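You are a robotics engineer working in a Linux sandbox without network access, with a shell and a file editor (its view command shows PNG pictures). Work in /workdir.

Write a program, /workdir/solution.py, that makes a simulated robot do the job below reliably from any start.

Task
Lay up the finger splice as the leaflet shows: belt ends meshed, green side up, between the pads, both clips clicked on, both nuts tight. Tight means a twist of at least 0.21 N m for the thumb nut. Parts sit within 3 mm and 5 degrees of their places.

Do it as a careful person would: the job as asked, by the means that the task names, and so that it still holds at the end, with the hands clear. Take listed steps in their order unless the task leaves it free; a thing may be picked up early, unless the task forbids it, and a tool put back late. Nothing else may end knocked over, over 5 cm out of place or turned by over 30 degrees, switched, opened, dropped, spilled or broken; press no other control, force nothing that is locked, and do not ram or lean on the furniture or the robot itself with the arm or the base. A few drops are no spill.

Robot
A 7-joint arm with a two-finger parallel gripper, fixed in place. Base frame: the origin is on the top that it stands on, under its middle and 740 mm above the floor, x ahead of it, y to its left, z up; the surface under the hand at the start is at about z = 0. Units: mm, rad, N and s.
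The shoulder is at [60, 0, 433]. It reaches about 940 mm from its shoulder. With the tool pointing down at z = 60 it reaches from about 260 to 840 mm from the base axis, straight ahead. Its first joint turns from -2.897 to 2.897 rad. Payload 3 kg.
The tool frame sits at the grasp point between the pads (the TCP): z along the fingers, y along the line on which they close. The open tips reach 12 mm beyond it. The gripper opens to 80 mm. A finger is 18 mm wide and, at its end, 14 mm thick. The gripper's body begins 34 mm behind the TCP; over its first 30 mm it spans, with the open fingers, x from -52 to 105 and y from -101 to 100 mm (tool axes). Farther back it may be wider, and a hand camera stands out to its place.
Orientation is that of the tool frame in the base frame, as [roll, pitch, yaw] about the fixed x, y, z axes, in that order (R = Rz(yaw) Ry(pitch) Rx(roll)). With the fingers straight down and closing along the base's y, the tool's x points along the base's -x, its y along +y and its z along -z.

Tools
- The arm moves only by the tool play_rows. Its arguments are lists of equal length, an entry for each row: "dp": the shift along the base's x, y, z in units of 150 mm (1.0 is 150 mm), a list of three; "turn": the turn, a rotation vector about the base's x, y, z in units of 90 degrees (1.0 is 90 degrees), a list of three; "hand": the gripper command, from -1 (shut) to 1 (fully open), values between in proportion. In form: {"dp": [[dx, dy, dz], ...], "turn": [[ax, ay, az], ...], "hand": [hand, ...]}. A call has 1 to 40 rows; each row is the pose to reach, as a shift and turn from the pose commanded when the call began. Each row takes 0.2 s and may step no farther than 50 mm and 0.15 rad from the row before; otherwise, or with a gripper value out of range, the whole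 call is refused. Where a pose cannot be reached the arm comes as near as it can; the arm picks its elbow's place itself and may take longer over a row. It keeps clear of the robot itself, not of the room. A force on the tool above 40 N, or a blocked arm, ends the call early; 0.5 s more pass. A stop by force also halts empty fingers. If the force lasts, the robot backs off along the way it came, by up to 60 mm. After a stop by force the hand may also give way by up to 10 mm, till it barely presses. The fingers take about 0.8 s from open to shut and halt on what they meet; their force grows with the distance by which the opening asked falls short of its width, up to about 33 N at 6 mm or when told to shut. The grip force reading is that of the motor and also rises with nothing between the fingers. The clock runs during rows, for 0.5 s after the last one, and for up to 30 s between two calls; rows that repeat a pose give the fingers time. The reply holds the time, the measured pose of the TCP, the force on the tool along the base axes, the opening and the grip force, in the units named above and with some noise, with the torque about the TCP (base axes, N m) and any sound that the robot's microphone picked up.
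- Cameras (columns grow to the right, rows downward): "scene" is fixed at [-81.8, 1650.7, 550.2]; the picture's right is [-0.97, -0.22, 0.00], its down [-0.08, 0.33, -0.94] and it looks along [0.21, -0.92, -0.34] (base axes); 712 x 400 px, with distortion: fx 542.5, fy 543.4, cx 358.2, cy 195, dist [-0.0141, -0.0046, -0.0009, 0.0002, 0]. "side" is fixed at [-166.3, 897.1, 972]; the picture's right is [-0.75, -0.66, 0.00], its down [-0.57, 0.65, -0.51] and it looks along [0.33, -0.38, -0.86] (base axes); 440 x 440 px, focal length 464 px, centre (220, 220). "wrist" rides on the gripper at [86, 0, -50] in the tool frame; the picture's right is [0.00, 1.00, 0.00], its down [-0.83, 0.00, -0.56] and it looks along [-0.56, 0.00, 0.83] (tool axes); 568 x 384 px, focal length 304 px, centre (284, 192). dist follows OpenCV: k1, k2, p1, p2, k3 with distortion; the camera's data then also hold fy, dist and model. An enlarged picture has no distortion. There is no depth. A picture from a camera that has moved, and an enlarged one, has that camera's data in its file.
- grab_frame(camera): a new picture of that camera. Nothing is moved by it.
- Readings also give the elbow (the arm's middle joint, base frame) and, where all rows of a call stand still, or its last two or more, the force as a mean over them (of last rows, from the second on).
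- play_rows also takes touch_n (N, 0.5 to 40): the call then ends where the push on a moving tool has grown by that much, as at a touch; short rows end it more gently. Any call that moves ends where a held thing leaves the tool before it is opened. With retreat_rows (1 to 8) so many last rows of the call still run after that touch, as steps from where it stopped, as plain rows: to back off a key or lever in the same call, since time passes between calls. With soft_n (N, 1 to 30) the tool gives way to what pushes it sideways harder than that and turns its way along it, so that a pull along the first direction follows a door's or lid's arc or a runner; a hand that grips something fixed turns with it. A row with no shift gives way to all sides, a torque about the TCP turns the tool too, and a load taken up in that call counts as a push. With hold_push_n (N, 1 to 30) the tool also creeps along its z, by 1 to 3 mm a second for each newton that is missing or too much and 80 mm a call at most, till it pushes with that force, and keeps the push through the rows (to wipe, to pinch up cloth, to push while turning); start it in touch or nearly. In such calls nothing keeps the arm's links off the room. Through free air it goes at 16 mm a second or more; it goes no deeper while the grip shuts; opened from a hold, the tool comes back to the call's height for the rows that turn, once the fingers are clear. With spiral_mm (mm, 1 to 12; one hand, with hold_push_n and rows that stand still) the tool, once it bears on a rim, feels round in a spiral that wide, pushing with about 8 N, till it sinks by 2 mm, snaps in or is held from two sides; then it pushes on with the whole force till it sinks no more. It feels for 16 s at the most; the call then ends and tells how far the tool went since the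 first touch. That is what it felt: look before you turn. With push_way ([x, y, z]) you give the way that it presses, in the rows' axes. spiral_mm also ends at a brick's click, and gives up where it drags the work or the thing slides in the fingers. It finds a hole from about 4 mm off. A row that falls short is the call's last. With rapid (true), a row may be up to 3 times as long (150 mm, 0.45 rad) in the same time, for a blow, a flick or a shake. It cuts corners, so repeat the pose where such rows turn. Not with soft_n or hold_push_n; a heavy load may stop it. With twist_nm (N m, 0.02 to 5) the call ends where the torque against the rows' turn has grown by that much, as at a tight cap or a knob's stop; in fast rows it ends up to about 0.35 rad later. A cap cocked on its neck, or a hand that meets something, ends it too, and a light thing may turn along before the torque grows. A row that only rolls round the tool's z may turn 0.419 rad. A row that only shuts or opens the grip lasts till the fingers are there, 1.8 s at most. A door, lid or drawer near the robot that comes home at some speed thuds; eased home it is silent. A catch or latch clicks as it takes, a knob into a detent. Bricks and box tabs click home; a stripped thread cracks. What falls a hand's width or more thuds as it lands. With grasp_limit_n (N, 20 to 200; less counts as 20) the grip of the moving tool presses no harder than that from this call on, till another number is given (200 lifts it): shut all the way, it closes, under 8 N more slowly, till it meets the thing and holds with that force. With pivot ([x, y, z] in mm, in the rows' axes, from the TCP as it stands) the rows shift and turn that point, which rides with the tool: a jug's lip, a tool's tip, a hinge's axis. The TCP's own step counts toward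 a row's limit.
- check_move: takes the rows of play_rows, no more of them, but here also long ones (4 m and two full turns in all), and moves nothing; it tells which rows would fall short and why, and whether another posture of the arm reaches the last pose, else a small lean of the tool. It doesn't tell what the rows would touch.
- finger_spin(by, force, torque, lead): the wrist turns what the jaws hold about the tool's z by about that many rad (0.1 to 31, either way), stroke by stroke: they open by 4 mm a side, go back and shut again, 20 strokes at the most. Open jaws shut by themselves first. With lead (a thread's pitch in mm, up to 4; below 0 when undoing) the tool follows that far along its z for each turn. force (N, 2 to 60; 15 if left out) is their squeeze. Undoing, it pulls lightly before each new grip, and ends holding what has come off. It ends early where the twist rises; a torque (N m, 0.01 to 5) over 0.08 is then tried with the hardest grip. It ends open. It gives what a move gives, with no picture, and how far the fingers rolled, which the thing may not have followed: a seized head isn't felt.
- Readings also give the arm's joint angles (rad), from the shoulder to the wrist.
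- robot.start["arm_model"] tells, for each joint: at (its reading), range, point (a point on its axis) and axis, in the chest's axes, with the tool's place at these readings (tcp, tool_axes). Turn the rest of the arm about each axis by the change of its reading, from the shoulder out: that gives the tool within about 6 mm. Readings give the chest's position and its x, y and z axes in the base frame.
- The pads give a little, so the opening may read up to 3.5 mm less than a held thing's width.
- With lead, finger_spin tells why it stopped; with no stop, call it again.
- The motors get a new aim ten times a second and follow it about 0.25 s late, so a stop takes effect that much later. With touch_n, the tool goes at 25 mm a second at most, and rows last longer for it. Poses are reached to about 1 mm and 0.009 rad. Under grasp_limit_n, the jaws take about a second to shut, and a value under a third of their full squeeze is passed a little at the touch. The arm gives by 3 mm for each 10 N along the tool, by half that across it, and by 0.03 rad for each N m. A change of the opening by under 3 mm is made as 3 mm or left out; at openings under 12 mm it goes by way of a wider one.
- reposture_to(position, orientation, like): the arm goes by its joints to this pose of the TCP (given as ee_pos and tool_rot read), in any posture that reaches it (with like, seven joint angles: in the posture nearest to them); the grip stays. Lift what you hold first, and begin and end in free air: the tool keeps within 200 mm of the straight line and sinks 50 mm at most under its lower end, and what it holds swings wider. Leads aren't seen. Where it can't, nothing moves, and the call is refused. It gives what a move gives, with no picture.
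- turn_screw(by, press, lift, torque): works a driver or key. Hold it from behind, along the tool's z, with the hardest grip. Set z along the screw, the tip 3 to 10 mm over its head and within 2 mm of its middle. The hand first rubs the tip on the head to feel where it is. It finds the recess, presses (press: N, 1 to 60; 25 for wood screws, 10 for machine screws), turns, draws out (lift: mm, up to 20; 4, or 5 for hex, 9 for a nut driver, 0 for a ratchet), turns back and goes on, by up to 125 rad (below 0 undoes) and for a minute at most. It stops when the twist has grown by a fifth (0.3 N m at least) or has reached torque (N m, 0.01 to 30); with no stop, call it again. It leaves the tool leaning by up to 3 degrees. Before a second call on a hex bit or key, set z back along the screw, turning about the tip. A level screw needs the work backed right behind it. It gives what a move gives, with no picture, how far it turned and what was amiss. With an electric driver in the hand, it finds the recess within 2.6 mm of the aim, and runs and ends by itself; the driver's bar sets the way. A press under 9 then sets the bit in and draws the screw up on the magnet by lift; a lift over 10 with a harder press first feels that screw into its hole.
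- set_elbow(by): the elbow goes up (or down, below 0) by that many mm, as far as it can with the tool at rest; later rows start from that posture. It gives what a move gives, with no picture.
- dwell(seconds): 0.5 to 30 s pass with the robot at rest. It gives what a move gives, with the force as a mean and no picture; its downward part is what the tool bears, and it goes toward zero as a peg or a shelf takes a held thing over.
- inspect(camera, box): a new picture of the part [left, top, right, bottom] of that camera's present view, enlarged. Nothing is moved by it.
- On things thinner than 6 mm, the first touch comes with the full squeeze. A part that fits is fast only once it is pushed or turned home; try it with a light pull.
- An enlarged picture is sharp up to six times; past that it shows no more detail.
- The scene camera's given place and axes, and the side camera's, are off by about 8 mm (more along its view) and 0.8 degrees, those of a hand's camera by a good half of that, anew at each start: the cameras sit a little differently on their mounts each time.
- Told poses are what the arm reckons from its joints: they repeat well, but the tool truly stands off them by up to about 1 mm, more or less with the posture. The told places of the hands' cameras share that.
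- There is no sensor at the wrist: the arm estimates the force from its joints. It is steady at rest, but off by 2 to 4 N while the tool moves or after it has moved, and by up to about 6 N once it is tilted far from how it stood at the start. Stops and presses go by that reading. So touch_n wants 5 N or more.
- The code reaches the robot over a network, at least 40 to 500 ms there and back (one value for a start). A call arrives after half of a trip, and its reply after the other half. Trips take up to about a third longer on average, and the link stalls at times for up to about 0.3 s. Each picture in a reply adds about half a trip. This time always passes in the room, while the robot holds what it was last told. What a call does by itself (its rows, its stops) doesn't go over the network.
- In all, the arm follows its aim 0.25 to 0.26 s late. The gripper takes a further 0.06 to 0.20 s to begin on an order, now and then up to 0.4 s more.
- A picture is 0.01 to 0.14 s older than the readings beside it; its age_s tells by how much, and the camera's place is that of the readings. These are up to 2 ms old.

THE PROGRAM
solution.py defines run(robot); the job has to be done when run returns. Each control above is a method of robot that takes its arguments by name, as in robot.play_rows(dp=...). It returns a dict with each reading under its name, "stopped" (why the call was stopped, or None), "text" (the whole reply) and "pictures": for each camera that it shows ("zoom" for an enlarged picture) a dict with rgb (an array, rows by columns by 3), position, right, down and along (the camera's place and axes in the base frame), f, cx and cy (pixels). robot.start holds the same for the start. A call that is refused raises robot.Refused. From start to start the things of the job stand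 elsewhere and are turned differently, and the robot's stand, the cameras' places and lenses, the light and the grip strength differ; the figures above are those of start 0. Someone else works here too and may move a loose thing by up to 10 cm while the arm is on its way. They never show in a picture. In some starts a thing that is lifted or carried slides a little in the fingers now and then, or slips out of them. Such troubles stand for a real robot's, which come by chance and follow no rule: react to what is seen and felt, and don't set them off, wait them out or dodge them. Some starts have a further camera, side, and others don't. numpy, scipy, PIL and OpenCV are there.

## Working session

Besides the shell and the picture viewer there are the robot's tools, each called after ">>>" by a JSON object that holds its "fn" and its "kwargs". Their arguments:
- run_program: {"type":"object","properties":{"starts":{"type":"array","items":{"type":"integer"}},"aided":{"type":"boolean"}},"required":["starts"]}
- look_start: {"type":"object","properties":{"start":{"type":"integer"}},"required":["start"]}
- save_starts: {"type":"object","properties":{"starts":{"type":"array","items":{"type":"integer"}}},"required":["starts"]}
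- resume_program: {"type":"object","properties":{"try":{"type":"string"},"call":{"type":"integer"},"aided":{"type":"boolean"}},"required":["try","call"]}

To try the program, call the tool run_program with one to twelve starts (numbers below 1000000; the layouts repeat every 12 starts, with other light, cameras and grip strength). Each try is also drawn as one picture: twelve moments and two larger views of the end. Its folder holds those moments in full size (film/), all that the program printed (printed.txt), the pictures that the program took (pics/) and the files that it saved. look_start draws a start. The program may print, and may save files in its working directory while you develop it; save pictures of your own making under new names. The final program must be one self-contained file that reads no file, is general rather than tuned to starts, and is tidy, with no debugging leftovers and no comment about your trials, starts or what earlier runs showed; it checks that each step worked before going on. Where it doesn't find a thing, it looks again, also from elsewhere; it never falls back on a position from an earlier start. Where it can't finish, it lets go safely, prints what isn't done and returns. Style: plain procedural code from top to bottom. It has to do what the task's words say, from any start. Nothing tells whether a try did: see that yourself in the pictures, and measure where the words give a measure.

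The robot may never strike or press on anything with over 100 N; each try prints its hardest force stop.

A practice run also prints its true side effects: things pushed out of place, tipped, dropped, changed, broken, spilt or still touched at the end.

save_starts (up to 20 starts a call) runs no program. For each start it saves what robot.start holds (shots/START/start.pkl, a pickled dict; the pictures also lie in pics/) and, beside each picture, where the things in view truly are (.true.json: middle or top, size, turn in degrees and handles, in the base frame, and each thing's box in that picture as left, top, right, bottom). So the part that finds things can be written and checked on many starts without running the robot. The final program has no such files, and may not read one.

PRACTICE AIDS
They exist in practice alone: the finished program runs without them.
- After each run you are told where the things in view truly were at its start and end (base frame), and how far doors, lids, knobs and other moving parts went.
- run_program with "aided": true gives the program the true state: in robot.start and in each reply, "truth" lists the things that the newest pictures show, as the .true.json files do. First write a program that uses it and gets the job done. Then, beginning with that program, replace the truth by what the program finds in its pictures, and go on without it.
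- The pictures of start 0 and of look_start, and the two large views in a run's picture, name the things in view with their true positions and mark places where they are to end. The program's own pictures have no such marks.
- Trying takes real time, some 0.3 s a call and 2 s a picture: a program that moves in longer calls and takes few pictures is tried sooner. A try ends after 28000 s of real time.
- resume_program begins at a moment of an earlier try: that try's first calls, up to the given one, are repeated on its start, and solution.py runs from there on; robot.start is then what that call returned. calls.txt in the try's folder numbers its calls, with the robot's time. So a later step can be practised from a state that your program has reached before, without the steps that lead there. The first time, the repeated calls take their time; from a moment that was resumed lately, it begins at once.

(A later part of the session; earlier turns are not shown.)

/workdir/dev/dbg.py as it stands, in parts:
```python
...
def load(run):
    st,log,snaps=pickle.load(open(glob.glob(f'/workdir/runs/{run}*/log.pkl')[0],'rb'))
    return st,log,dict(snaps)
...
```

```bash
cd /workdir; cat src/b_vision.py
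```

```text
# ---------------------------------------------------------------- pictures

def make_view(cell, picture):
    """A wrist picture with all that is needed to measure in it."""
    rgb = picture['rgb'].astype(np.float32)
    light = cv2.GaussianBlur((rgb / 255) ** 2.2, (0, 0), 0.8)
    return dict(rgb=rgb, light=light, soft=255 * light ** 0.23, f=picture['f'],
                centre=np.array([picture['cx'], picture['cy']], float), tool=cell['tool'],
                pose=cell['tool'] @ cell['mount'], opening=round(cell['opening']))


def project(view, points):
    local = carry(inv(view['pose']), points)
    return view['centre'] + view['f'] * local[..., :2] / np.maximum(local[..., 2:], 1.0)


def on_level(view, pixel, height):
    """Where the ray through a pixel meets the level of that height."""
    ray = view['pose'][:3, :3] @ np.r_[(pixel - view['centre']) / view['f'], 1]
    return view['pose'][:3, 3] + ray * (height - view['pose'][2, 3]) / min(ray[2], -1e-3)


def in_picture(view, pixels, border=3):
    return ((pixels > border) & (pixels < np.array(view['rgb'].shape[1::-1]) - border)).all(-1)


def sample(image, pixels):
    pixels = (pixels - 0.5).astype(np.float32)
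    return cv2.remap(image, pixels[..., 0], pixels[..., 1], cv2.INTER_LINEAR, borderMode=cv2.BORDER_REPLICATE)


def silhouette(view, solids, pose):
    """The pixels that these solids cover; what of them lies behind the camera is cut off."""
    mask = np.zeros(view['rgb'].shape[:2], np.uint8)
    for solid in solids:
        corners = carry(pose, solid)
        depth = (corners - view['pose'][:3, 3]) @ view['pose'][:3, 2] - 15
        front, behind = np.nonzero(depth > 0)[0], np.nonzero(depth <= 0)[0]
        cuts = [(corners[i] * depth[j] - corners[j] * depth[i]) / (depth[j] - depth[i]) for i in front for j in behind]
        if len(front):
            pixels = project(view, np.vstack([corners[front]] + cuts)) - 0.5
            cv2.fillConvexPoly(mask, cv2.convexHull(np.int32(pixels * 16)), 1, shift=4)
    return mask


def hidden(faces, points, eye, grow):
    """Which points these solids, grown by so much, hide from the eye."""
    result = np.zeros(len(points), bool)
    for planes in faces:
        rate = (eye - points) @ planes[:, :3].T
        share = (grow - points @ planes[:, :3].T - planes[:, 3]) / np.where(np.abs(rate) < 1e-9, 1e-9, rate)
        result |= np.where(rate < 0, share, 0).max(1).clip(0) < np.where(rate >= 0, share, 1).min(1)
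    return result


# ---------------------------------------------------------------- fitting a model to the edges in pictures

def visible_edges(model, pose, view, others):
    """The model's outline and sharp edges in this view, as points and tangents in the base frame."""
    eye = view['pose'][:3, 3]
    local_eye = carry(inv(pose), eye)
    facing = np.einsum('nkj,nj->nk', model['normals'], local_eye - model['points']) > 0
    sharp = (model['normals'][:, 0] * model['normals'][:, 1]).sum(1) < 0.6
    points = carry(pose, model['points'])
    keep = np.nonzero(((facing[:, 0] != facing[:, 1]) | (facing[:, 0] & sharp)) & in_picture(view, project(view, points)))[0]
    keep = keep[~hidden(model['faces'], model['points'][keep], local_eye, -0.05)]
    blockers = [(hand_shape(view['opening'])['faces'][:4], view['tool'], 2.5)]
    for faces, place, grow in blockers + [(other['faces'], place, -0.3) for other, place in others]:
        keep = keep[~hidden(faces, carry(inv(place), points[keep]), carry(inv(place), eye), grow)]
    return points[keep], model['tangents'][keep] @ pose[:3, :3].T


def edge_pixels(view, points, tangents):
    """Edge points in the picture, with the directions along and across the edge."""
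    pixels = project(view, points)
    along = project(view, points + tangents) - pixels
    along /= np.maximum(norm(along, axis=1, keepdims=True), 1e-9)
    return pixels, along, along[:, ::-1] * (-1, 1)


def scan(model, pose, view, span, others=()):
    """The pose shifted, by up to so many mm each way, to where its edges best lie on the picture's."""
    points, tangents = visible_edges(model, pose, view, others)
    if len(points) < 12:
        return pose
    points, tangents = points[::1 + len(points) // 500], tangents[::1 + len(points) // 500]
    across = edge_pixels(view, points, tangents)[2]
    sideways = np.linspace(-span, span, 25)
    shifts = np.array(list(itertools.product(sideways, sideways, sideways[::4]))) @ view['pose'][:3, :3].T
    slopes = np.dstack(np.gradient(cv2.GaussianBlur(view['soft'].mean(2), (0, 0), 0.7))[::-1])
    merit = np.sqrt(np.abs((sample(slopes, project(view, points + shifts[:, None])) * across).sum(2))).mean(1)
    return frame(shifts[merit.argmax()]) @ pose


def match_edges(view, points, tangents, reach):
    """Looks across each edge point, so many pixels far, for the edge in the picture.

    Gives the directions across, how far off the edge was found, and its strength.
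    """
    pixels, along, across = edge_pixels(view, points, tangents)
    steps = np.arange(-reach - 1, reach + 1.01, 0.5)
    line = pixels[:, None] + across[:, None] * steps[:, None]
    light = sum(sample(view['light'], line + along[:, None] * side) for side in (-1.5, 0, 1.5)) / 3
    contrast, slope = (norm(profile[:, 2:] - profile[:, :-2], axis=2) for profile in (255 * light ** 0.23, light))
    here = contrast[:, 1:-1]
    peaks = (here >= contrast[:, :-2]) & (here > contrast[:, 2:])
    merit = peaks * np.sqrt(here) * np.exp(-1.4 * (steps[2:-2] / reach) ** 2)
    rows, best = np.arange(len(points)), merit.argmax(1)
    found, strength = merit[rows, best] > 0, here[rows, best]
    # The lens blurs the light itself, so an edge lies where that is steepest rather than the tone.
    near = np.clip(best[:, None] + np.arange(-1, 4), 1, slope.shape[1] - 2)
    best = near[rows, slope[rows[:, None], near].argmax(1)]
    before, here, after = (slope[rows, best + k] for k in (-1, 0, 1))
    fine = np.clip(0.25 * (before - after) / np.minimum(before - 2 * here + after, -1e-9), -0.3, 0.3)
    return across, found * (steps[1:-1][best] + fine), found * strength


def fit(model, pose, views, slack, reaches, others=(), axes=np.eye(3)):
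    """Fits the pose to the pictures; slack says how far it may be off, in mm and rad along the given axes.

    Gives the pose and the share of the visible edge points that the pictures bear out.
    """
    scaled = np.kron(np.eye(2), axes) / np.array(slack, float)
    guess, weight, support = pose, scaled @ scaled.T, 0.0
    for reach in reaches:
        rows = []
        for view in views:
            points, tangents = visible_edges(model, pose, view, others)
            if len(points):
                across, miss, strength = match_edges(view, points, tangents, reach)
                local = carry(inv(view['pose']), points)
                pull = np.c_[across, -(across * local[:, :2]).sum(1) / local[:, 2]] * view['f'] / local[:, 2:]
                pull = pull @ view['pose'][:3, :3].T
                rows.append(np.c_[pull, np.cross(points - pose[:3, 3], pull), miss, strength])
        if sum(map(len, rows)) < 12:
            return pose, 0.0
        rows = np.concatenate(rows)
        effect, miss, strength = rows[:, :6], rows[:, 6], rows[:, 7]
        step = np.zeros(6)
        for _ in range(5):
            trust = np.clip((strength - 1.5) / 10, 0, 1) / (1 + ((miss - effect @ step) / (0.3 * reach)) ** 2) / reach
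            step = np.linalg.solve(effect.T @ (effect * trust[:, None]) + weight,
                                   effect.T @ (miss * trust) - weight @ offset(pose, guess))
        pose = nudge(pose, step)
        support = np.mean((np.abs(miss - effect @ step) < 0.9) & (strength > 3))
    return pose, support


# ---------------------------------------------------------------- finding the jig and the leaflet

def bench_colour(views):
    pixels = np.concatenate([view['rgb'][:280].reshape(-1, 3) for view in views])
    return np.median(pixels[pixels.sum(1) > np.percentile(pixels.sum(1), 85)], axis=0)


def find_jig(views):
    """The dark foot with its two bright beds, matched in each view as if seen from straight above."""
    x, y = np.meshgrid(np.arange(-300, 1000, 4.0), np.arange(-900, 900, 4.0))
    grid = np.stack([x, y, np.full_like(x, 18)], -1)
    patch = np.stack(np.meshgrid(np.arange(-200, 201, 4.0), np.arange(-200, 201, 4.0)), -1)
    best, best_support = None, 0.45
    for view in views:
        pixels = project(view, grid)
        plan = np.where(in_picture(view, pixels), sample(view['soft'].mean(2), pixels), np.float32(170))
        guesses = []
        for yaw in range(0, 180, 4):
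            u, v = np.abs(patch @ turn(z=yaw)[:2, :2]).transpose(2, 0, 1)
            foot, beds = (u < 175) & (v < 66), (u > 46) & (u < 145) & (v < 14)
            dark, bright = foot & ~beds, (u < 190) & (v < 85) & ~foot | beds
            merit = cv2.matchTemplate(plan, np.float32(bright / bright.sum() - dark / dark.sum()), cv2.TM_CCORR)
            row, column = np.unravel_index(merit.argmax(), merit.shape)
            guesses.append((merit.max(), x[row, column] + 200, y[row, column] + 200, yaw))
        _, x0, y0, yaw = max(guesses)
        pose = frame((x0, y0, 0), turn(z=bearing((x0, y0)) + wrap(2 * (yaw - bearing((x0, y0)))) / 2))
        slack = (20, 20, 10, 0.01, 0.01, 0.1)
        pose, _ = fit(JIG_FOOT, pose, [view], slack, (6, 4, 3))
        pose, support = fit(JIG, pose, [view], slack, (2, 2))
        support *= in_picture(view, project(view, carry(pose, JIG_FOOT['points']))).mean()
        if support > best_support:
            best, best_support = pose, support
    return best


def find_leaflet(cell, views):
    """The cream, printed panel that stands beside the jig and faces it."""
    u, v = np.meshgrid(np.linspace(-200, 200, 15), np.linspace(0.03, 0.97, 11))
    face = np.stack([u, 92 - 156 * v, 265 * v], -1).reshape(-1, 3)
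    poses = [cell['jig'] @ frame(axes=turn(z=side)) @ frame((along, -away, 0), turn(z=skew))
             for side in (0, 180) for along in range(-300, 301, 20) for away in range(200, 421, 15) for skew in (-12, -6, 0, 6, 12)]
    points = np.array([carry(pose, face) for pose in poses])
    merit = 0
    for view in views:
        colour = cv2.blur(view['rgb'], (5, 5)) / cell['white'] + 0.01
        warmth = np.log(colour[..., 0] / colour[..., 2])
        printed = cv2.blur(np.float32(cv2.morphologyEx(view['soft'].mean(2), cv2.MORPH_BLACKHAT, np.ones((5, 5))) > 12), (15, 15))
        panel = 0.5 * ((warmth > 0.02) & (warmth < 0.2)) + 0.7 * (printed > 0.03) - 0.45
        pixels = project(view, points)
        merit = merit + (sample(np.float32(panel), pixels) * in_picture(view, pixels)).sum(1)
    if merit.max() < 15:
        return None
    return fit(LEAFLET, poses[merit.argmax()], views, (20, 20, 3, 0.003, 0.003, 0.1), (10, 6, 4, 3))[0]


# ---------------------------------------------------------------- finding the loose parts

HUES = {'pad': (-12, 22), 'belt': (125, 160), 'clip': (42, 62), 'nut': (35, 45)}

# The ways a part may lie: its turn about x and y, the height of its middle, and the yaws that look different.
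LIES = {
    'pad': [(0, 0, 5, 180), (90, 0, 20, 180)],
    'belt': [(0, 0, 16.5, 360), (0, 0, 2.5, 360)],
    'clip': [(0, 0, 14.5, 180), (0, 90, 9, 360), (0, 180, 14.5, 180)],
    'nut': [(0, 0, 9, 1), (0, 180, 9, 1), (0, 90, 15, 360)],
}


def colour_mask(cell, view, kind):
    hue, saturation, value = cv2.split(cv2.cvtColor(np.float32(view['rgb'] / cell['white']), cv2.COLOR_RGB2HSV))
    low, high = HUES[kind]
    return ((hue - low) % 360 < high - low) & (saturation > (0.3 if kind == 'belt' else 0.42)) & (value > 0.38)


def open_pixels(cell, view, kind):
    """Where a loose part could show: not behind the fingers, the stand or the leaflet, nor on a laid part of like colour."""
    alike = [SHAPES[other] for other in (('clip', 'nut') if kind in ('clip', 'nut') else (kind,))]
    covered = np.zeros(view['rgb'].shape[:2], np.uint8)
    for model, pose in cell['laid']:
        covered[silhouette(view, model['solids'], pose) > 0] = any(model is other for other in alike)
    covered |= silhouette(view, hand_shape(view['opening'])['solids'][:4], view['tool'])
    for model, pose in cell['tall']:
        covered |= silhouette(view, model['solids'], pose)
    return cv2.dilate(covered, np.ones((5, 5))) == 0


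def likeness(cell, view, kind, pose, free):
    """How well the picture's colours agree with the part's silhouette, and how much of the part is in sight."""
    model = SHAPES[kind]
    pixels = project(view, carry(pose, model['points']))
    in_sight = (in_picture(view, pixels) & (sample(np.float32(free), pixels[None])[0] > 0.5)).mean()
    outline = (silhouette(view, model['solids'], pose) > 0) & free
    around = (cv2.dilate(np.uint8(outline), np.ones((13, 13))) > 0) & free & ~outline
    colour = view['rgb'] / cell['white']
    floor = (colour.max(2) < 0.42) & (silhouette(view, JIG['solids'], cell['jig']) == 0)
    farther = (cv2.dilate(np.uint8(outline), np.ones((25, 25))) > 0) & free & ~outline & ~around
    if outline.sum() < 20 or (floor & farther).sum() > 0.4 * farther.sum():
        return 0.0, in_sight
    if kind == 'plate':
        steel = colour[outline]
        return np.mean((np.ptp(steel, axis=1) < 0.12) & (steel[:, 2] > np.maximum(0.33, steel[:, 0] - 0.02))), in_sight
    coloured = colour_mask(cell, view, kind)
    return (outline & coloured).sum() / (outline.sum() + (around & coloured).sum()), in_sight


def patches(view, kind, colour):
    """The patches of colour that are about as large as this kind of part, as (middle, mask); the largest first."""
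    _, labels, stats, centres = cv2.connectedComponentsWithStats(cv2.morphologyEx(np.uint8(colour), cv2.MORPH_CLOSE, np.ones((3, 3))))
    result = []
    for label in 1 + np.argsort(-stats[1:, cv2.CC_STAT_AREA]):
        point = on_level(view, centres[label] + 0.5, 10)
        share = stats[label, cv2.CC_STAT_AREA] * (norm(point - view['pose'][:3, 3]) / view['f'] / SHAPES[kind]['radius']) ** 2
        if 0.25 < share < 6 and norm(point[:2]) < 1050:
            result.append((centres[label] + 0.5, np.uint8(labels == label)))
    return result


def blob_guesses(view, kind, evidence, pixel):
    """For each way to lie, the poses whose silhouettes best explain the colour around this pixel.

    They are matched in a small picture as the camera would take it looking straight down.
    """
    model, eye, middle = SHAPES[kind], view['pose'][:3, 3], on_level(view, pixel, 10)
    zoom = 36 / model['radius']
    small = dict(rgb=np.zeros((100, 100)), f=zoom * (eye[2] - 10), pose=frame(eye, turn(x=180)), centre=0)
    small['centre'] = 50 - project(small, middle)
    x, y = np.meshgrid((np.arange(160) - 79.5) / zoom, (79.5 - np.arange(160)) / zoom)
    grid = project(view, middle + np.stack([x, y, 0 * x], -1))
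    patch = sample(evidence, grid) * in_picture(view, grid, 0)
    guesses = []
    for roll, pitch, height, span in LIES[kind]:
        trials = []
        for yaw in range(0, span, 4 if kind == 'belt' else 10):
            pose = frame(on_level(view, pixel, height), turn(roll, pitch, yaw))
            merit = cv2.matchTemplate(patch, np.float32(silhouette(small, model['solids'], pose)), cv2.TM_CCORR)
            row, column = np.unravel_index(merit.argmax(), merit.shape)
            trials.append((merit.max(), yaw, frame(np.array([column - 30, 30 - row, 0]) * (eye[2] - height) / small['f']) @ pose))
        first = max(trials)
        guesses += [first] + sorted(trial for trial in trials if abs(wrap(trial[1] - first[1])) > 135)[-1:]
    best = max(guess[0] for guess in guesses)
    return [pose for merit, _, pose in guesses if merit > 0.8 * best]


def tumbled_guesses(cell, views, kind):
    """Poses, tilted any way and at any height, that fit the largest patch of the part's colour in each view."""
    points = SHAPES[kind]['points'][::1 + len(SHAPES[kind]['points']) // 200]
    clues = []
    for view in views:
        colour = colour_mask(cell, view, kind)
        for _, patch in patches(view, kind, colour & open_pixels(cell, view, kind))[:1]:
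            outline = cv2.findContours(patch, cv2.RETR_EXTERNAL, cv2.CHAIN_APPROX_NONE)[0][0][:, 0] + 0.5
            clues.append((view, outline[::1 + len(outline) // 60], cv2.distanceTransform(np.uint8(~colour), cv2.DIST_L2, 5)))
    if len(clues) < 2:
        return []

    def misfit(step, start):
        errors = []
        for view, outline, outside in clues:
            pixels = project(view, carry(nudge(start, step), points))
            errors += [map_coordinates(outside, pixels.T[::-1] - 0.5, output=float, order=1, mode='nearest'),
                       norm(outline[:, None] - pixels, axis=2).min(1)]
        return np.concatenate(errors)

    middles = np.array([[on_level(view, outline.mean(0), level) for view, outline, _ in clues] for level in range(5, 90, 5)])
    middle = middles[np.ptp(middles, axis=1).sum(1).argmin()].mean(0)
    starts = [frame(middle, turn(roll, pitch, yaw)) for roll, pitch, _, span in LIES[kind] for yaw in range(0, span, 45)]
    fits = [(least_squares(misfit, np.zeros(6), args=(start,), x_scale=(1, 1, 1, 0.03, 0.03, 0.03), loss='soft_l1', max_nfev=40), start)
            for start in starts]
    return [nudge(start, result.x) for result, start in sorted(fits, key=lambda pair: pair[0].cost)[:5]]


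def plate_guesses(view, free, levels):
    """Poses of the plate from pairs of dark holes that, at these heights, lie as far apart as its own."""
    grey = view['soft'].mean(2)
    width = int(24 * view['f'] / view['pose'][2, 3]) | 1
    pits = (grey < 0.85 * cv2.morphologyEx(grey, cv2.MORPH_CLOSE, np.ones((width, width)))) & free
    _, _, stats, centres = cv2.connectedComponentsWithStats(np.uint8(pits))
    holes = []
    for area, pixel in zip(stats[1:, cv2.CC_STAT_AREA], centres[1:] + 0.5):
        points = [on_level(view, pixel, level) for level in levels]
        holes += [point for point in points if 20 < area * (norm(point - view['pose'][:3, 3]) / view['f']) ** 2 < 220]
    return [frame((a + b) / 2, turn(x=np.degrees(np.arcsin((b - a)[2] / norm(a - b))), z=bearing(a - b) + 90)) @ frame((0, 0, -6))
            for a, b in itertools.combinations(holes, 2) if abs(norm(a - b) - 96) < 8]


def spot_parts(cell, view, kind):
    """The parts of one kind that a view shows lying on the bench, as (quality, pose), the best first."""
    free = open_pixels(cell, view, kind)
    if kind == 'plate':
        guesses = plate_guesses(view, free, [12])
    else:
        colour = colour_mask(cell, view, kind) & free
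        guesses = [pose for middle, _ in patches(view, kind, colour)
                   for pose in blob_guesses(view, kind, np.float32(2.0 * colour - free), middle)]
    found = []
    for pose in guesses:
        pixels = view['f'] / norm(pose[:3, 3] - view['pose'][:3, 3])
        reaches = [max(2, round(pixels * reach)) for reach in (5, 3, 2, 1)]
        pose, support = fit(SHAPES[kind], pose, [view], (20, 20, 0.3, 0.004, 0.004, 0.3), reaches, fixtures(cell))
        agreement, in_sight = likeness(cell, view, kind, pose, free)
        if agreement > 0.6 and in_sight > 0.4 and (kind != 'plate' or support > 0.68):
            usual = pose[2, 2] > 0.9 and (kind != 'belt' or pose[2, 3] > 10)
            found.append((agreement + 0.5 * support + 0.2 * in_sight + 0.05 * usual, pose))
    return distinct(kind, found)


def spot_anyhow(cell, views, kind, guesses):
    """The pose of one more part of this kind than is known, however it lies and on the jig too; or None."""
    scene = dict(cell, laid=cell['laid'] + [(SHAPES[part['kind']], part['pose']) for part in cell['loose']])
    frees = [open_pixels(scene, view, kind) for view in views]
    guesses = guesses + [pose for view in views for _, pose in spot_parts(scene, view, kind)]
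    if kind == 'plate':
        guesses += [pose for view, free in zip(views, frees) for pose in plate_guesses(view, free, range(12, 90, 12))]
        guesses.sort(key=lambda pose: -fit(SHAPES[kind], pose, views, (8, 8, 8, 0.2, 0.2, 0.2), (8, 5, 3))[1])
        guesses = [pose @ frame(axes=turn(y=roll)) for pose in guesses[:8] for roll in (0, -20, 20)]
    else:
        guesses += tumbled_guesses(scene, views, kind)
    best, best_quality = None, 1.05
    for pose in guesses:
        pose, support = fit(SHAPES[kind], pose, views, (8, 8, 8, 0.2, 0.2, 0.2), (8, 6, 4, 3, 2, 2), fixtures(scene))
        agreement, in_sight = np.mean([likeness(scene, view, kind, pose, free) for view, free in zip(views, frees)], axis=0)
        if support + agreement > best_quality and support > 0.45 and in_sight > 0.3 and underside(kind, pose) > -3:
            best, best_quality = pose, support + agreement
    return best


def underside(kind, pose):
    return carry(pose, SHAPES[kind]['corners'])[:, 2].min()


def distinct(kind, found):
    """Of sightings (quality, pose) at one place only the best, and the best of all first."""
    result = []
    for quality, pose in sorted(found, key=lambda sighting: -sighting[0]):
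        level = [carry(inv(other), [np.r_[pose[:2, 3], other[2, 3]]]) for _, other in result]
        if all(distance(SHAPES[kind]['faces'], point)[0] > 8 for point in level):
            result.append((quality, pose))
    return result


def fixtures(cell):
    """All that stays where it is, as (model, pose)."""
    return [(JIG, cell['jig'])] + cell['tall'] + cell['laid']
```

```bash
cd /workdir; python3 - <<'P'
import sys; sys.path.insert(0,'dev')
from dbg import *
for s in (16,14,23,13,15):
    L=load(f'021_start{s}')
    print('==',s)
    k=0
    for n,(name,kw,r) in enumerate(L[1],1):
        if name=='finger_spin' and k<11:
            k+=1
            p=L[1][n-2][2]
            print(n,p.get('ee_pos'),'->',r['ee_pos'],r['ft_torque'],r['grip_width'],r['grasp_force'],np.round(r['joint angles'],2),r['fingers rolled'] if 'fingers rolled' in r else '',str(r['stopped'])[-28:])
    print(max(r['grasp_force'] for _,_,r in L[1] if isinstance(r,dict) and 'grasp_force' in r))
P
```

```text
== 16
486 [444.1, 51.1, 77.1] -> [443.0, 51.1, 72.6] [0.2, -0.34, -0.08] 45.5 0.1 [ 0.63  0.57 -0.28  2.53  1.14  0.18  1.8 ] 19.024 None
487 [443.0, 51.1, 72.6] -> [443.7, 50.9, 69.4] [0.26, -0.35, -0.24] 45.5 0.1 [ 0.6   0.58 -0.25  2.53  1.14  0.16  1.81] 15.708 None
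488 [443.7, 50.9, 69.4] -> [444.3, 51.7, 71.6] [0.44, -0.05, -0.24] 45.5 0.1 [ 0.62  0.58 -0.26  2.53  1.13  0.16  1.83] 12.566 None
489 [444.3, 51.7, 71.6] -> [444.2, 50.6, 74.5] [0.25, -0.39, -0.18] 45.4 0.1 [ 0.64  0.57 -0.28  2.54  1.13  0.17  1.84] 15.708 None
490 [444.2, 50.6, 74.5] -> [443.8, 50.5, 79.1] [0.14, -0.37, -0.19] 45.2 0.0 [ 0.64  0.55 -0.29  2.55  1.11  0.18  1.86] 15.708 None
491 [443.8, 50.5, 79.1] -> [444.5, 52.3, 80.7] [0.3, -0.45, -0.22] 45.0 0.0 [-0.11  0.5   0.11  2.62 -0.56  0.08 -0.84] 12.357 None
505 [443.3, 50.9, 70.0] -> [442.1, 48.1, 76.8] [0.44, -0.19, -0.25] 46.4 0.0 [ 0.55  0.54 -0.22  2.56  1.02  0.14  1.88] 18.151 None
506 [442.1, 48.1, 76.8] -> [444.7, 50.8, 80.3] [0.44, -0.05, -0.1] 45.9 0.1 [ 0.24  0.49 -0.04  2.64  0.28  0.04  0.28] 14.486 None
507 [444.7, 50.8, 80.3] -> [443.8, 51.2, 80.4] [0.25, -0.31, -0.1] 44.8 0.1 [ 0.26  0.49 -0.04  2.64  0.35  0.02  0.37] 13.439 None
508 [443.8, 51.2, 80.4] -> [444.3, 51.2, 80.8] [0.24, -0.08, -0.25] 45.2 0.0 [ 0.22  0.49 -0.05  2.65  0.12  0.02  0.04] 3.316 okes slip, at about 0.24 N m
522 [443.9, 51.1, 69.4] -> [443.8, 50.9, 74.3] [0.26, -0.11, -0.11] 46.3 0.0 [0.24 0.52 0.   2.62 0.5  0.01 0.22] 10.297 okes slip, at about 0.41 N m
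29.9
== 14
274 [514.7, 121.9, 76.7] -> [514.6, 121.7, 72.6] [-0.48, -0.03, -0.28] 45.5 0.0 [ 0.84  0.69 -0.43  2.31  0.94  0.34  1.95] 18.85 None
275 [514.6, 121.7, 72.6] -> [514.3, 121.5, 69.0] [-0.45, 0.07, -0.14] 45.5 0.0 [ 0.77  0.68 -0.37  2.32  0.85  0.31  1.85] 15.533 None
276 [514.3, 121.5, 69.0] -> [514.8, 122.0, 72.2] [0.03, 0.05, -0.17] 45.3 0.0 [ 0.77  0.67 -0.37  2.32  0.82  0.31  1.87] 12.566 None
277 [514.8, 122.0, 72.2] -> [514.4, 121.4, 73.1] [-0.22, -0.05, -0.18] 46.0 0.1 [ 0.19  0.6   0.04  2.39 -0.18  0.18 -0.27] 3.403 rose to the torque asked for
310 [446.7, 189.4, 76.9] -> [446.7, 189.6, 72.6] [-0.21, -0.16, -0.16] 45.5 0.1 [ 1.    0.62 -0.36  2.43  0.97  0.24  1.92] 19.199 None
311 [446.7, 189.6, 72.6] -> [446.7, 189.8, 71.4] [-0.12, 0.11, -0.45] 45.5 0.1 [ 1.    0.63 -0.36  2.43  0.99  0.24  1.92] 15.708 None
312 [446.7, 189.8, 71.4] -> [446.6, 189.5, 71.0] [-0.16, 0.05, -0.18] 45.3 0.0 [ 0.48  0.56 -0.01  2.51  0.06  0.1   0.06] 3.665 rose to the torque asked for
40.4
== 23
257 [449.8, -278.2, 77.1] -> [450.8, -278.3, 72.6] [-0.04, 0.09, 0.12] 45.6 0.0 [ 0.06  0.74 -0.52  2.28  1.09  0.38  1.75] 18.85 None
258 [450.8, -278.3, 72.6] -> [450.2, -278.4, 69.8] [0.04, 0.22, 0.07] 45.6 0.1 [ 0.04  0.74 -0.5   2.28  1.06  0.38  1.78] 15.708 None
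259 [450.2, -278.4, 69.8] -> [450.1, -278.4, 69.7] [0.2, 0.05, 0.07] 46.2 0.1 [-0.3   0.64 -0.21  2.34  0.62  0.2   0.28] 4.276 okes slip, at about 0.43 N m
273 [450.1, -278.1, 69.3] -> [450.6, -278.2, 72.9] [0.19, 0.13, 0.16] 46.2 0.1 [ 0.01  0.72 -0.48  2.28  1.    0.38  1.81] 9.425 None
274 [450.6, -278.2, 72.9] -> [452.0, -278.1, 73.3] [0.17, 0.06, 0.15] 29.2 18.6 [-0.03  0.7  -0.44  2.29  1.    0.34  1.62] 2.356 pose is now the measured one
291 [449.7, -278.1, 69.1] -> [450.4, -278.2, 72.6] [0.21, 0.18, 0.17] 45.2 0.2 [-0.44  0.62 -0.12  2.36  0.38  0.18 -0.59] 3.403 rose to the torque asked for
327 [449.7, -182.4, 77.3] -> [450.7, -182.0, 74.6] [-0.09, -0.01, 0.0] 45.6 0.0 [ 0.21  0.65 -0.44  2.42  1.14  0.29  1.88] 19.373 None
328 [450.7, -182.0, 74.6] -> [450.1, -182.4, 71.9] [-0.03, 0.29, 0.04] 45.6 0.2 [ 0.18  0.65 -0.42  2.41  1.1   0.29  1.73] 15.533 None
329 [450.1, -182.4, 71.9] -> [450.0, -182.3, 72.9] [-0.04, 0.26, 0.12] 46.2 0.1 [-0.29  0.56 -0.07  2.5   0.39  0.1  -0.18] 6.981 rose to the torque asked for
38.4
== 13
341 [514.7, 192.8, 77.4] -> [515.1, 193.2, 73.2] [-0.02, -0.03, -0.09] 45.4 0.0 [ 0.95  0.71 -0.42  2.26  0.85  0.35  1.99] 19.199 None
342 [515.1, 193.2, 73.2] -> [514.7, 192.4, 69.6] [-0.18, 0.28, -0.23] 45.4 0.0 [ 0.85  0.69 -0.34  2.26  0.78  0.31  1.86] 15.533 None
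343 [514.7, 192.4, 69.6] -> [513.9, 192.4, 70.7] [-0.09, 0.23, -0.16] 45.4 0.1 [ 0.42  0.63 -0.01  2.32  0.06  0.2   0.3 ] 10.472 None
344 [513.9, 192.4, 70.7] -> [514.8, 192.6, 75.6] [-0.15, -0.06, -0.17] 45.4 0.1 [ 0.34  0.62  0.04  2.33 -0.13  0.2  -0.03] 5.48 okes slip, at about 0.40 N m
358 [514.8, 192.5, 69.4] -> [515.2, 192.3, 70.8] [0.05, 0.21, -0.15] 45.4 0.1 [ 0.43  0.63 -0.02  2.32  0.09  0.2   0.23] 3.491 rose to the torque asked for
377 [446.8, 260.4, 77.5] -> [447.2, 260.9, 74.0] [-0.11, 0.16, -0.01] 45.8 0.0 [ 1.08  0.65 -0.34  2.34  0.87  0.28  1.96] 19.024 None
378 [447.2, 260.9, 74.0] -> [446.8, 260.3, 69.2] [-0.1, -0.03, -0.15] 45.8 0.0 [ 1.05  0.66 -0.31  2.34  0.87  0.25  1.98] 15.708 None
379 [446.8, 260.3, 69.2] -> [447.1, 260.2, 68.5] [0.14, 0.1, -0.16] 46.4 0.0 [ 0.58  0.61  0.    2.41 -0.01  0.13  0.22] 3.648 rose to the torque asked for
26.5
== 15
299 [514.1, 121.3, 76.8] -> [514.4, 121.5, 73.0] [-0.21, -0.04, 0.11] 45.6 0.1 [ 0.76  0.66 -0.35  2.33  0.91  0.27  1.96] 19.373 None
300 [514.4, 121.5, 73.0] -> [514.4, 121.1, 70.4] [-0.2, 0.02, 0.05] 45.6 0.0 [ 0.79  0.68 -0.37  2.33  0.92  0.28  1.97] 15.708 None
301 [514.4, 121.1, 70.4] -> [514.8, 121.2, 70.6] [-0.19, 0.06, 0.02] 46.2 0.1 [ 0.33  0.61 -0.04  2.4   0.14  0.12  0.26] 6.807 rose to the torque asked for
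336 [446.2, 189.2, 76.9] -> [446.7, 189.2, 73.4] [-0.19, -0.11, -0.11] 45.6 0.0 [ 0.92  0.61 -0.28  2.44  0.99  0.18  1.9 ] 19.199 None
337 [446.7, 189.2, 73.4] -> [446.3, 188.9, 70.1] [-0.16, 0.04, -0.01] 45.6 0.1 [ 0.93  0.62 -0.29  2.44  1.01  0.19  1.9 ] 15.708 None
338 [446.3, 188.9, 70.1] -> [445.9, 188.9, 70.7] [-0.17, 0.26, 0.08] 45.3 0.1 [ 0.44  0.56  0.    2.53 -0.06  0.04 -0.05] 9.477 okes slip, at about 0.40 N m
352 [446.4, 189.4, 69.4] -> [446.7, 188.8, 70.7] [-0.14, -0.17, -0.19] 45.3 0.0 [ 0.55  0.56 -0.04  2.52  0.25  0.05  0.39] 3.473 okes slip, at about 0.41 N m
366 [446.0, 188.8, 69.7] -> [446.1, 188.9, 72.1] [-0.41, 0.48, 0.23] 29.4 32.1 [ 0.77  0.58 -0.17  2.47  0.75  0.13  0.9 ] 4.904 pose is now the measured one
380 [446.3, 188.7, 70.0] -> [446.9, 189.0, 75.2] [-0.14, 0.23, 0.15] 46.2 0.0 [ 0.5   0.55 -0.02  2.53  0.12  0.06  0.13] 15.167 rose to the torque asked for
32.5
```

```bash
cd /workdir; for s in 12 13 14 15 16 17 18 19 20 21 22 23; do echo "== $s: $(grep -E 'fit_part' runs/021_start$s/trace.txt | sed -E 's/\[([0-9]+) .*=== ([a-z]+).*/\2@\1/' | tr '\n' ' ')"; grep -E "left the tool|find_near|search|is_seated False|check_hold False|grip False|FAILED|REFUSED|None" runs/021_start$s/trace.txt | grep -v "find_near nut" | awk '{print $3,$4}' | sort | uniq -c | tr '\n' ';'; echo; done
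```

```text
== 12: pad@45 belt@77 belt@96 clip@117 clip@136 pad@171 plate@221 nut@243 nut@264 
      4 choose_grasp plate;      1 find_near belt;      4 find_near plate;      1 grip False;      1 search plate;      2 travel FAILED;
== 13: pad@43 belt@63 belt@105 clip@202 clip@288 pad@307 plate@325 nut@362 nut@383 
      2 ! play_rows;      2 check_hold False;      3 find_near clip;      1 grip False;
== 14: pad@43 belt@61 belt@82 clip@120 clip@192 pad@211 plate@243 nut@281 nut@316 
      1 find_near plate;
== 15: pad@60 belt@78 belt@97 clip@165 clip@223 pad@258 plate@280 nut@305 nut@384 
      1 choose_grasp plate;      1 find_near clip;      1 find_near plate;      1 grip False;
== 16: pad@44 belt@62 belt@81 clip@330 clip@410 pad@449 plate@471 
      1 ! play_rows;      1 choose_grasp plate;      1 find_near pad;      1 find_near plate;
== 17: pad@63 belt@81 belt@102 clip@159 clip@231 pad@249 plate@279 nut@300 nut@356 
      1 ! play_rows;      1 find_near plate;
== 18: pad@243 belt@261 belt@334 clip@353 clip@389 pad@436 plate@505 nut@554 nut@626 
      2 ! play_rows;      2 find_near belt;      1 find_near pad;      1 find_near plate;      2 is_seated False;
== 19: pad@45 belt@66 belt@129 clip@149 clip@186 pad@219 plate@237 
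      3 ! play_rows;      2 check_hold False;      1 choose_grasp belt;      2 find_near belt;      1 find_near pad;      1 grip False;      1 search belt;     32 travel FAILED;
== 20: pad@44 belt@64 belt@95 clip@116 clip@202 pad@237 plate@255 nut@287 nut@341 
      1 find_near clip;      1 grip False;
== 21: pad@58 belt@79 belt@103 clip@173 clip@192 pad@210 plate@228 nut@264 nut@299 
      2 ! play_rows;      1 find_near clip;      1 search belt;
== 22: pad@42 belt@62 belt@87 clip@211 clip@313 pad@348 plate@366 nut@387 nut@434 
      1 find_near clip;      1 grip False;
== 23: pad@63 belt@81 belt@106 clip@129 clip@183 pad@202 plate@242 nut@295 nut@333 
      1 choose_grasp plate;      2 find_near plate;
```

```bash
cd /workdir; grep -v -E "local_jig|TOUCH|STEP|check_hold True|look_again True|check_move" runs/021_start18/trace.txt | sed -n 1,140p | cut -c1-150 | awk 'NR>1' | uniq -f2 | sed -n 25,125p
```

```text
[128 212s] set_down [342.7 280.2   7.5][   0.2    0.3 -178.6] 
[129 212s] choose_grasp pad polar [398.02  44.75  18.97  -0.39  -0.05  46.69] w 56 open 78 cost 0.0 final True 
[132 214s] choose_grasp pad polar [398.47  44.82  16.84   0.05  -0.06  46.68] w 56 open 78 cost 0.0 final True 
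[135 221s] grip True opening 53.0 held [ 0.5  0.4 11.2][179.8  -0.1  89.9] 
[145 235s] set_down [342.7 280.5   7.2][   0.1   -0.  -178.4] 
[146 235s] choose_grasp pad polar [398.21  44.78  18.65  -0.07   0.09  46.86] w 56 open 78 cost 0.0 final True 
[149 237s] choose_grasp pad polar [398.42  44.86  16.83   0.05  -0.06  46.88] w 56 open 78 cost 0.0 final True 
[152 244s] grip True opening 53.2 held [ 0.3  0.  11.5][179.9   0.   90.1] 
[162 258s] set_down [342.1 280.5   7.2][  -0.1   -0.2 -178.3] 
[163 258s] choose_grasp pad polar [397.84  44.84  18.69   0.2    0.1   46.88] w 56 open 78 cost 0.0 final True 
[166 260s] choose_grasp pad polar [397.8   44.9   16.84   0.06  -0.05  46.21] w 56 open 78 cost 0.0 final True 
[169 267s] grip True opening 53.2 held [ 0.4 -0.4 11.8][-179.8    0.    89.8] 
[179 281s] set_down [342.9 280.6   7.6][  -0.1   -0.  -178.5] 
[180 281s] choose_grasp pad polar [398.45  44.77  19.07   0.09  -0.04  46.75] w 56 open 78 cost 0.0 final True 
[183 283s] choose_grasp pad polar [398.88  44.84  16.81   0.06  -0.07  47.08] w 56 open 78 cost 0.0 final True 
[186 289s] grip True opening 53.2 held [ 0.   0.4 11.3][-179.9    0.1   90. ] 
[196 303s] set_down [342.5 280.    7.3][   0.1    0.  -177.7] 
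[197 303s] choose_grasp pad polar [397.8   44.75  18.85  -0.08   0.03  47.56] w 56 open 78 cost 0.0 final True 
[200 305s] choose_grasp pad polar [398.21  44.83  16.84   0.06  -0.06  47.27] w 56 open 78 cost 0.0 final True 
[203 313s] grip True opening 53.0 held [ 0.6 -0.  11.7][-179.9   -0.    90.2] 
[213 327s] set_down [342.5 279.2   7.2][   0.1    0.2 -177.9] 
[214 327s] choose_grasp pad polar [397.14  44.67  18.65  -0.23  -0.11  47.44] w 56 open 78 cost 0.0 final True 
[217 329s] choose_grasp pad polar [397.26  44.69  16.83   0.06  -0.05  47.68] w 56 open 78 cost 0.0 final True 
[220 336s] grip True opening 52.8 held [-0.1  0.2 11.7][-180.     0.1   89.8] 
[221 338s]   ! play_rows stopped in row 7: the held thing left the tool; the commanded pose is now the measured one [1.1, 0.9, 0.1]
[225 344s] find_near pad near [342.4 279.1  74.9] -> [342.2 279.6   6.2][-1.3 -1.2  2.2] in jig [ 90.  184.8   5. ][ -1.4  -1.2 -42.9] off [227.48  16
[226 344s] choose_grasp pad polar [397.27  44.79  17.69  -1.78   0.05  47.37] w 56 open 78 cost 0.0 final True 
[229 350s] choose_grasp pad polar [397.44  44.75  18.15  -0.45  -0.33  47.6 ] w 56 open 78 cost 0.0 final True 
[232 357s] grip True opening 52.8 held [-0.1  0.1 12.1][-179.9    0.2  -90.1] 
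[239 370s] lower pad 0.4 [ 0.46  0.12  0.42  0.08 -0.03  0.16] 
[243 375s] is_seated True 
[243 375s] fit_part =========== pad done (11.1s)
[244 375s] choose_grasp belt polar [641.62  26.84  22.51   0.03   0.01  -1.  ] w 40 open 62 cost 0.0 final True 
[247 382s] choose_grasp belt polar [645.05  26.7   23.21  -0.02  -0.15  -0.63] w 40 open 62 cost 0.0 final True 
[250 390s] grip True opening 39.2 held [5.9 0.3 5.4][179.9  -0.    0. ] 
[257 401s] lower belt -0.3 [ 0.51  0.24 -0.34 -0.11  0.22 -0.  ] 
[261 407s] is_seated True 
[261 407s] fit_part =========== belt done 
[262 407s] choose_grasp belt polar [648.75  33.31  22.66   0.13  -0.05  -7.35] w 40 open 62 cost 0.0 final True 
[265 412s] choose_grasp belt polar [650.99  33.17  23.14  -0.01  -0.12  -7.38] w 40 open 62 cost 0.0 final True 
[268 414s] choose_grasp belt polar [650.9   33.17  23.05  -0.01  -0.1   -7.39] w 40 open 62 cost 0.0 final True 
[271 421s] grip True opening 39.2 held [6.6 0.  6.1][-179.9    0.1    0. ] 
[279 440s] lower belt -0.5 [ 0.25 -0.32 -0.49 -0.05  0.05  0.24] 
[283 446s] is_seated False 
[288 458s] find_near belt near [362.97  38.62  29.25] -> [362.   35.8  30.8][ 0.3  0.4 45.3] in jig [-68.6  -1.3  30. ][0.2 0.4 0.2] off [3.14 2.19] (
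[289 458s] choose_grasp belt polar [299.54   6.05  36.81   0.01   0.5   39.23] w 40 open 62 cost 0.4 final True 
[292 466s] choose_grasp belt polar [299.87   6.16  37.31  -0.52   1.02  38.96] w 40 open 62 cost 0.2 final True 
[295 473s] grip True opening 39.2 held [-5.4 -0.2  5.7][-179.8    0.1 -179.9] 
[302 484s] lower belt 2.4 [ 0.21 -0.12  2.39  0.65 -0.42  0.08] 
[308 494s] lower belt 0.0 [ 0.67  0.25  0.01  0.12 -0.03 -0.06] 
[312 500s] is_seated False 
[316 506s] find_near belt near [362.97  38.62  29.25] -> [362.   35.7  31.5][ 0.5  0.4 44.8] in jig [-68.8  -1.4  30.7][ 0.4  0.4 -0.3] off [3.38 2.95
[317 506s] choose_grasp belt polar [299.47   6.02  37.52   0.18   0.61  38.8 ] w 40 open 62 cost 0.3 final True 
[320 515s] choose_grasp belt polar [299.96   6.1   37.64  -0.27   0.96  38.68] w 40 open 62 cost 0.2 final True 
[323 522s] grip True opening 38.9 held [-5.9  0.2  6.1][-180.    -0.1  179.9] 
[330 533s] lower belt 0.0 [ 0.01  0.18  0.03  0.11  0.08 -0.02] 
[334 538s] is_seated True 
[334 538s] fit_part =========== belt done (12.6s)
[335 538s] choose_grasp clip polar [525.29  10.82  28.52  -0.     0.05  11.42] w 34 open 56 cost 0.0 final True 
[338 542s] choose_grasp clip polar [526.14  10.59  28.77  -0.01  -0.03  11.65] w 34 open 56 cost 0.0 final True 
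[341 549s] grip True opening 33.2 held [ 0.1 -0.2 13.7][-179.9   -0.2  179.9] 
[348 559s] lower clip 9.0 [ 0.18 -0.07  8.97 -0.09 -0.1   0.06] 
[349 563s]   ! play_rows the tool went since the first touch: [0.9, -2.0, -7.9] / heard: snap / stopped in row 10: it sank and bears again, or is held
[349 563s] press_clip True z 62.3 
[353 568s] is_seated True 
[353 568s] fit_part =========== clip done 
[354 568s] choose_grasp clip polar [632.31  12.71  16.74 -24.9   -2.23 -84.98] w 34 open 56 cost 14.6 final False 
[357 575s] choose_grasp clip polar [630.74  12.43  17.25 -24.92  -2.26 -84.76] w 34 open 56 cost 14.6 final False 
[360 582s] grip True opening 33.2 held [-10.9  -0.5  13.3][179.9 -65.2  -0.1] 
[370 601s] set_down [341.8 279.5  14.8][  -0.1   -0.  -102.4] 
[371 601s] choose_grasp clip polar [396.88  44.76  28.85   0.11   0.11  32.79] w 34 open 56 cost 0.0 final True 
[374 605s] choose_grasp clip polar [396.22  44.79  28.75  -0.03   0.04  32.71] w 34 open 56 cost 0.0 final True 
[377 611s] grip True opening 33.2 held [-0.2  0.1 14.4][179.8  -0.1  -0.1] 
[386 625s] lower clip 0.6 [-0.46 -0.15  0.6  -0.13 -0.03  0.12] 
[386 625s] press_clip True z 62.8 
[389 630s] is_seated True 
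[389 630s] fit_part =========== clip done 
[390 630s] choose_grasp pad polar [163.59 -58.72  19.43 -26.98  36.03  36.84] w 56 open 78 cost 3.8 final False 
[393 635s] choose_grasp pad polar [160.22 -57.43  19.61 -26.05  36.72  35.35] w 56 open 78 cost 3.8 final False 
[396 642s] grip True opening 52.8 held [-8.1 -0.  12.6][134.9  -0.1  89.9] 
[406 660s] set_down [342.2 279.4   5.8][  -0.1   -0.1 -171.9] 
[407 660s] choose_grasp pad polar [397.12  44.71  17.25   0.18   0.05  53.4 ] w 56 open 78 cost 0.0 final True 
[410 664s] choose_grasp pad polar [396.38  44.64  16.84   0.07  -0.05  53.76] w 56 open 78 cost 0.0 final True 
[413 670s] grip True opening 52.8 held [-0.3  0.2 11.7][179.9   0.1  90. ] 
[420 682s] lower pad 8.5 [ 0.66  0.54  8.54 -0.04  0.25  0.17] 
[426 691s] lower pad 8.6 [ 0.09 -0.07  8.64 -0.05  0.24  0.18] 
[432 700s] lower pad 0.7 [ 0.1  -0.38  0.73 -0.06 -0.09  0.03] 
[436 706s] is_seated True 
[436 706s] fit_part =========== pad done 
[437 706s] choose_grasp plate polar [405.57  -6.85  14.66   0.02  -0.04 126.78] w 50 open 72 cost 0.0 final True 
[440 709s] choose_grasp plate polar [406.48  -7.12  14.64   0.19   0.14 127.03] w 50 open 72 cost 0.0 final True 
[443 716s] grip True opening 49.7 held [-0.6  0.1  8.7][179.8   0.2  89.8] 
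[444 717s]   ! play_rows stopped in row 4: the held thing left the tool; the commanded pose is now the measured one [0.3, 0.4, -0.4]
[448 725s] find_near plate near [463.3 -50.9  51.6] -> [463.  -50.3   5.9][  -1.    -1.1 -149.8] in jig [ -58.4 -133.6    5.3][ -0.9  -1.2 165.1] off 
[449 725s] choose_grasp plate polar [406.35  -7.12  15.55   0.09   1.5  127.34] w 50 open 72 cost 0.0 final True 
[452 745s] choose_grasp plate polar [406.    -7.08  15.05  -0.34   1.26 127.07] w 50 open 72 cost 0.0 final True 
[455 752s] grip True opening 49.7 held [0.2 0.2 9. ][179.9   0.   90.1] 
[462 763s] lower plate 2.5 [ 0.81 -1.18  2.5  -0.02 -0.05 -0.  ] 
[470 773s] lower plate 13.0 [ 0.3  -1.64 13.01 -0.06 -0.06 -0.01] 
[478 781s] lower plate 28.2 [ 0.38  0.23 28.19 -0.13  0.01 -0.08] 
[487 796s] set_down [342.5 279.8   7.7][  0.1   0.1 165.1] 
```

```bash
cd /workdir; sed -n 1,32p runs/021_start18/trace.txt | cut -c1-260; echo ...; grep -n "" runs/021_start18/trace.txt | sed -n '/^[0-9]*:\[455/,/^[0-9]*:\[520/p' | cut -c1-200 | grep -v -E "choose|TOUCH"
```

```text
[24 46s] survey jig [409.5  85.4   0.8][ 0.1 -0.  45.1] mount [ 89.6   1.  -54.7][-34.8  -0.4  89.5] pad[190.5  21.9   5. ][ 0.   0.  60.7] pad[ 141.8 -131.5    5. ][-0.   0.  68.1] belt[627.1 287.1  16.5][  -0.    -0.  -154.2] belt[597.1 353.4  16.5][  -0.   
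[24 46s] STEP 0 pad
[26 65s] tidy_arm done 
[27 65s] choose_grasp pad polar [141.72   6.53  19.53  22.23  30.84 -35.81] w 56 open 78 cost 5.0 final False 
[29 71s] look_again True [191.3  22.5   5.3][ 0.  -0.  60.8] 
[30 71s] choose_grasp pad polar [142.53   6.74  19.76  22.29  30.78 -35.9 ] w 56 open 78 cost 5.0 final False 
[33 78s] grip True opening 52.8 held [ 0.6 -0.  18.2][142.    0.1  89.9] 
[35 80s] check_hold True [ 0.4 -0.  18.1][142.    0.1  90. ] sup 0.78 
[39 88s] check_hold True [ 0.  -0.2 18.2][142.    0.1  89.8] sup 1.00 
[43 97s] set_down [342.5 280.7   6.6][   0.3   -0.2 -179.2] 
[44 97s] choose_grasp pad polar [398.29  44.82  18.15  -0.07   0.35  46.03] w 56 open 78 cost 0.0 final True 
[46 100s] look_again True [342.4 281.    5.4][  -0.1    0.  -179. ] 
[47 100s] choose_grasp pad polar [398.37  44.85  16.87   0.06  -0.06  46.15] w 56 open 78 cost 0.0 final True 
[50 107s] grip True opening 53.0 held [-0.1  0.  11.5][-179.8   -0.2   89.9] 
[52 109s] check_hold True [ 1.1 -0.2  9.9][-179.2   -0.1   89.9] sup 1.00 
[56 112s] check_hold True [ 1.1 -0.2  9.9][-179.2   -0.1   89.9] sup 1.00 
[58 116s]   ! play_rows stopped in row 8: TOUCH [1.1, 0.4, 1.0]
[60 121s] set_down [342.3 279.7   7.2][   0.1    0.1 -179. ] 
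[61 121s] choose_grasp pad polar [397.4   44.73  18.71  -0.11  -0.03  46.3 ] w 56 open 78 cost 0.0 final True 
[63 123s] look_again True [342.2 280.6   5.4][  -0.1    0.  -179. ] 
[64 123s] choose_grasp pad polar [397.95  44.83  16.86   0.06  -0.06  46.2 ] w 56 open 78 cost 0.0 final True 
[67 129s] grip True opening 53.2 held [-0.3  0.4 11.3][179.9   0.1  89.9] 
[69 132s] check_hold True [ 0.7 -0.2  9.7][-179.5    0.1   89.8] sup 1.00 
[73 135s] check_hold True [ 0.7 -0.2  9.7][-179.5    0.1   89.8] sup 1.00 
[75 139s]   ! play_rows stopped in row 7: TOUCH [0.9, 1.2, 1.1]
[77 144s] set_down [342.2 280.2   7.3][   0.1    0.1 -178.9] 
[78 144s] choose_grasp pad polar [397.73  44.8   18.76  -0.19   0.    46.3 ] w 56 open 78 cost 0.0 final True 
[80 146s] look_again True [342.2 281.    5.4][  -0.1    0.  -179.1] 
[81 146s] choose_grasp pad polar [398.23  44.87  16.87   0.06  -0.06  45.98] w 56 open 78 cost 0.0 final True 
[84 152s] grip True opening 52.8 held [-0.1 -0.2 11.6][179.8   0.   90.1] 
[86 154s] check_hold True [ 0.6 -0.2 10.3][-179.8   -0.1   89.9] sup 1.00 
[90 158s] check_hold True [ 0.6 -0.2 10.3][-179.8   -0.1   89.9] sup 1.00 
...
218:[455 752s] grip True opening 49.7 held [0.2 0.2 9. ][179.9   0.   90.1] 
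219:[457 754s] check_hold True [ 0.5 -0.2  8. ][-179.5   -1.2   90. ] sup 0.92 
220:[461 758s] check_hold True [ 0.4 -0.2  8.1][-179.6   -1.1   90.1] sup 0.86 
222:[462 763s] lower plate 2.5 [ 0.81 -1.18  2.5  -0.02 -0.05 -0.  ] 
223:[467 768s] check_hold True [ 0.4 -0.2  8.1][-179.6   -1.1   90.1] sup 0.93 
224:[469 769s] check_hold True [ 0.4 -0.2  8.1][-179.6   -1.1   90.1] sup 0.91 
226:[470 773s] lower plate 13.0 [ 0.3  -1.64 13.01 -0.06 -0.06 -0.01] 
227:[475 778s] check_hold True [ 0.4 -0.2  8.1][-179.6   -1.    90.1] sup 0.91 
228:[477 779s] check_hold True [ 0.4 -0.2  8.1][-179.6   -1.    90.1] sup 0.91 
230:[478 781s] lower plate 28.2 [ 0.38  0.23 28.19 -0.13  0.01 -0.08] 
231:[483 788s] check_hold True [ 0.4 -0.3  8. ][-179.5   -1.    90. ] sup 0.97 
233:[487 796s] set_down [342.5 279.8   7.7][  0.1   0.1 165.1] 
235:[490 798s] look_again True [342.5 279.9   6. ][ -0.2  -0.  165. ] 
237:[494 805s] grip True opening 49.7 held [0.2 0.4 8.4][-179.8    0.1   90.1] 
238:[496 807s] check_hold True [ 0.2 -0.3  7. ][-179.7   -0.1   90. ] sup 0.96 
239:[500 813s] check_hold True [ 0.2 -0.2  7.1][-179.7   -0.1   90. ] sup 0.93 
240:[501 817s] lower plate 0.2 [-0.01  0.4   0.22  0.05  0.15  0.11] 
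241:[505 823s] is_seated True 
242:[505 823s] fit_part =========== plate done (15.9s)
243:[505 823s] STEP 7 nut
245:[508 829s] look_again True [ 245.1 -212.8    9. ][-0.  -0.   0.5] 
247:[512 836s] grip True opening 29.5 held [0.1 0.1 7.7][ 179.9    0.1 -179.9] 
248:[514 839s] check_hold True [-1.4 -0.2  7.6][ 179.9    0.1 -179.9] sup 0.90 
249:[518 844s] check_hold True [-1.6 -0.3  7.6][ 179.9    0.1 -179.9] sup 0.80 
251:[519 847s] lower nut 7.0 [ 1.28  1.89  6.97  0.09 -0.22 -0.21] 
252:[520 912s]   ! finger_spin fingers rolled: 19.024 / strokes: 7 [0.0, 0.8, -0.4]
```

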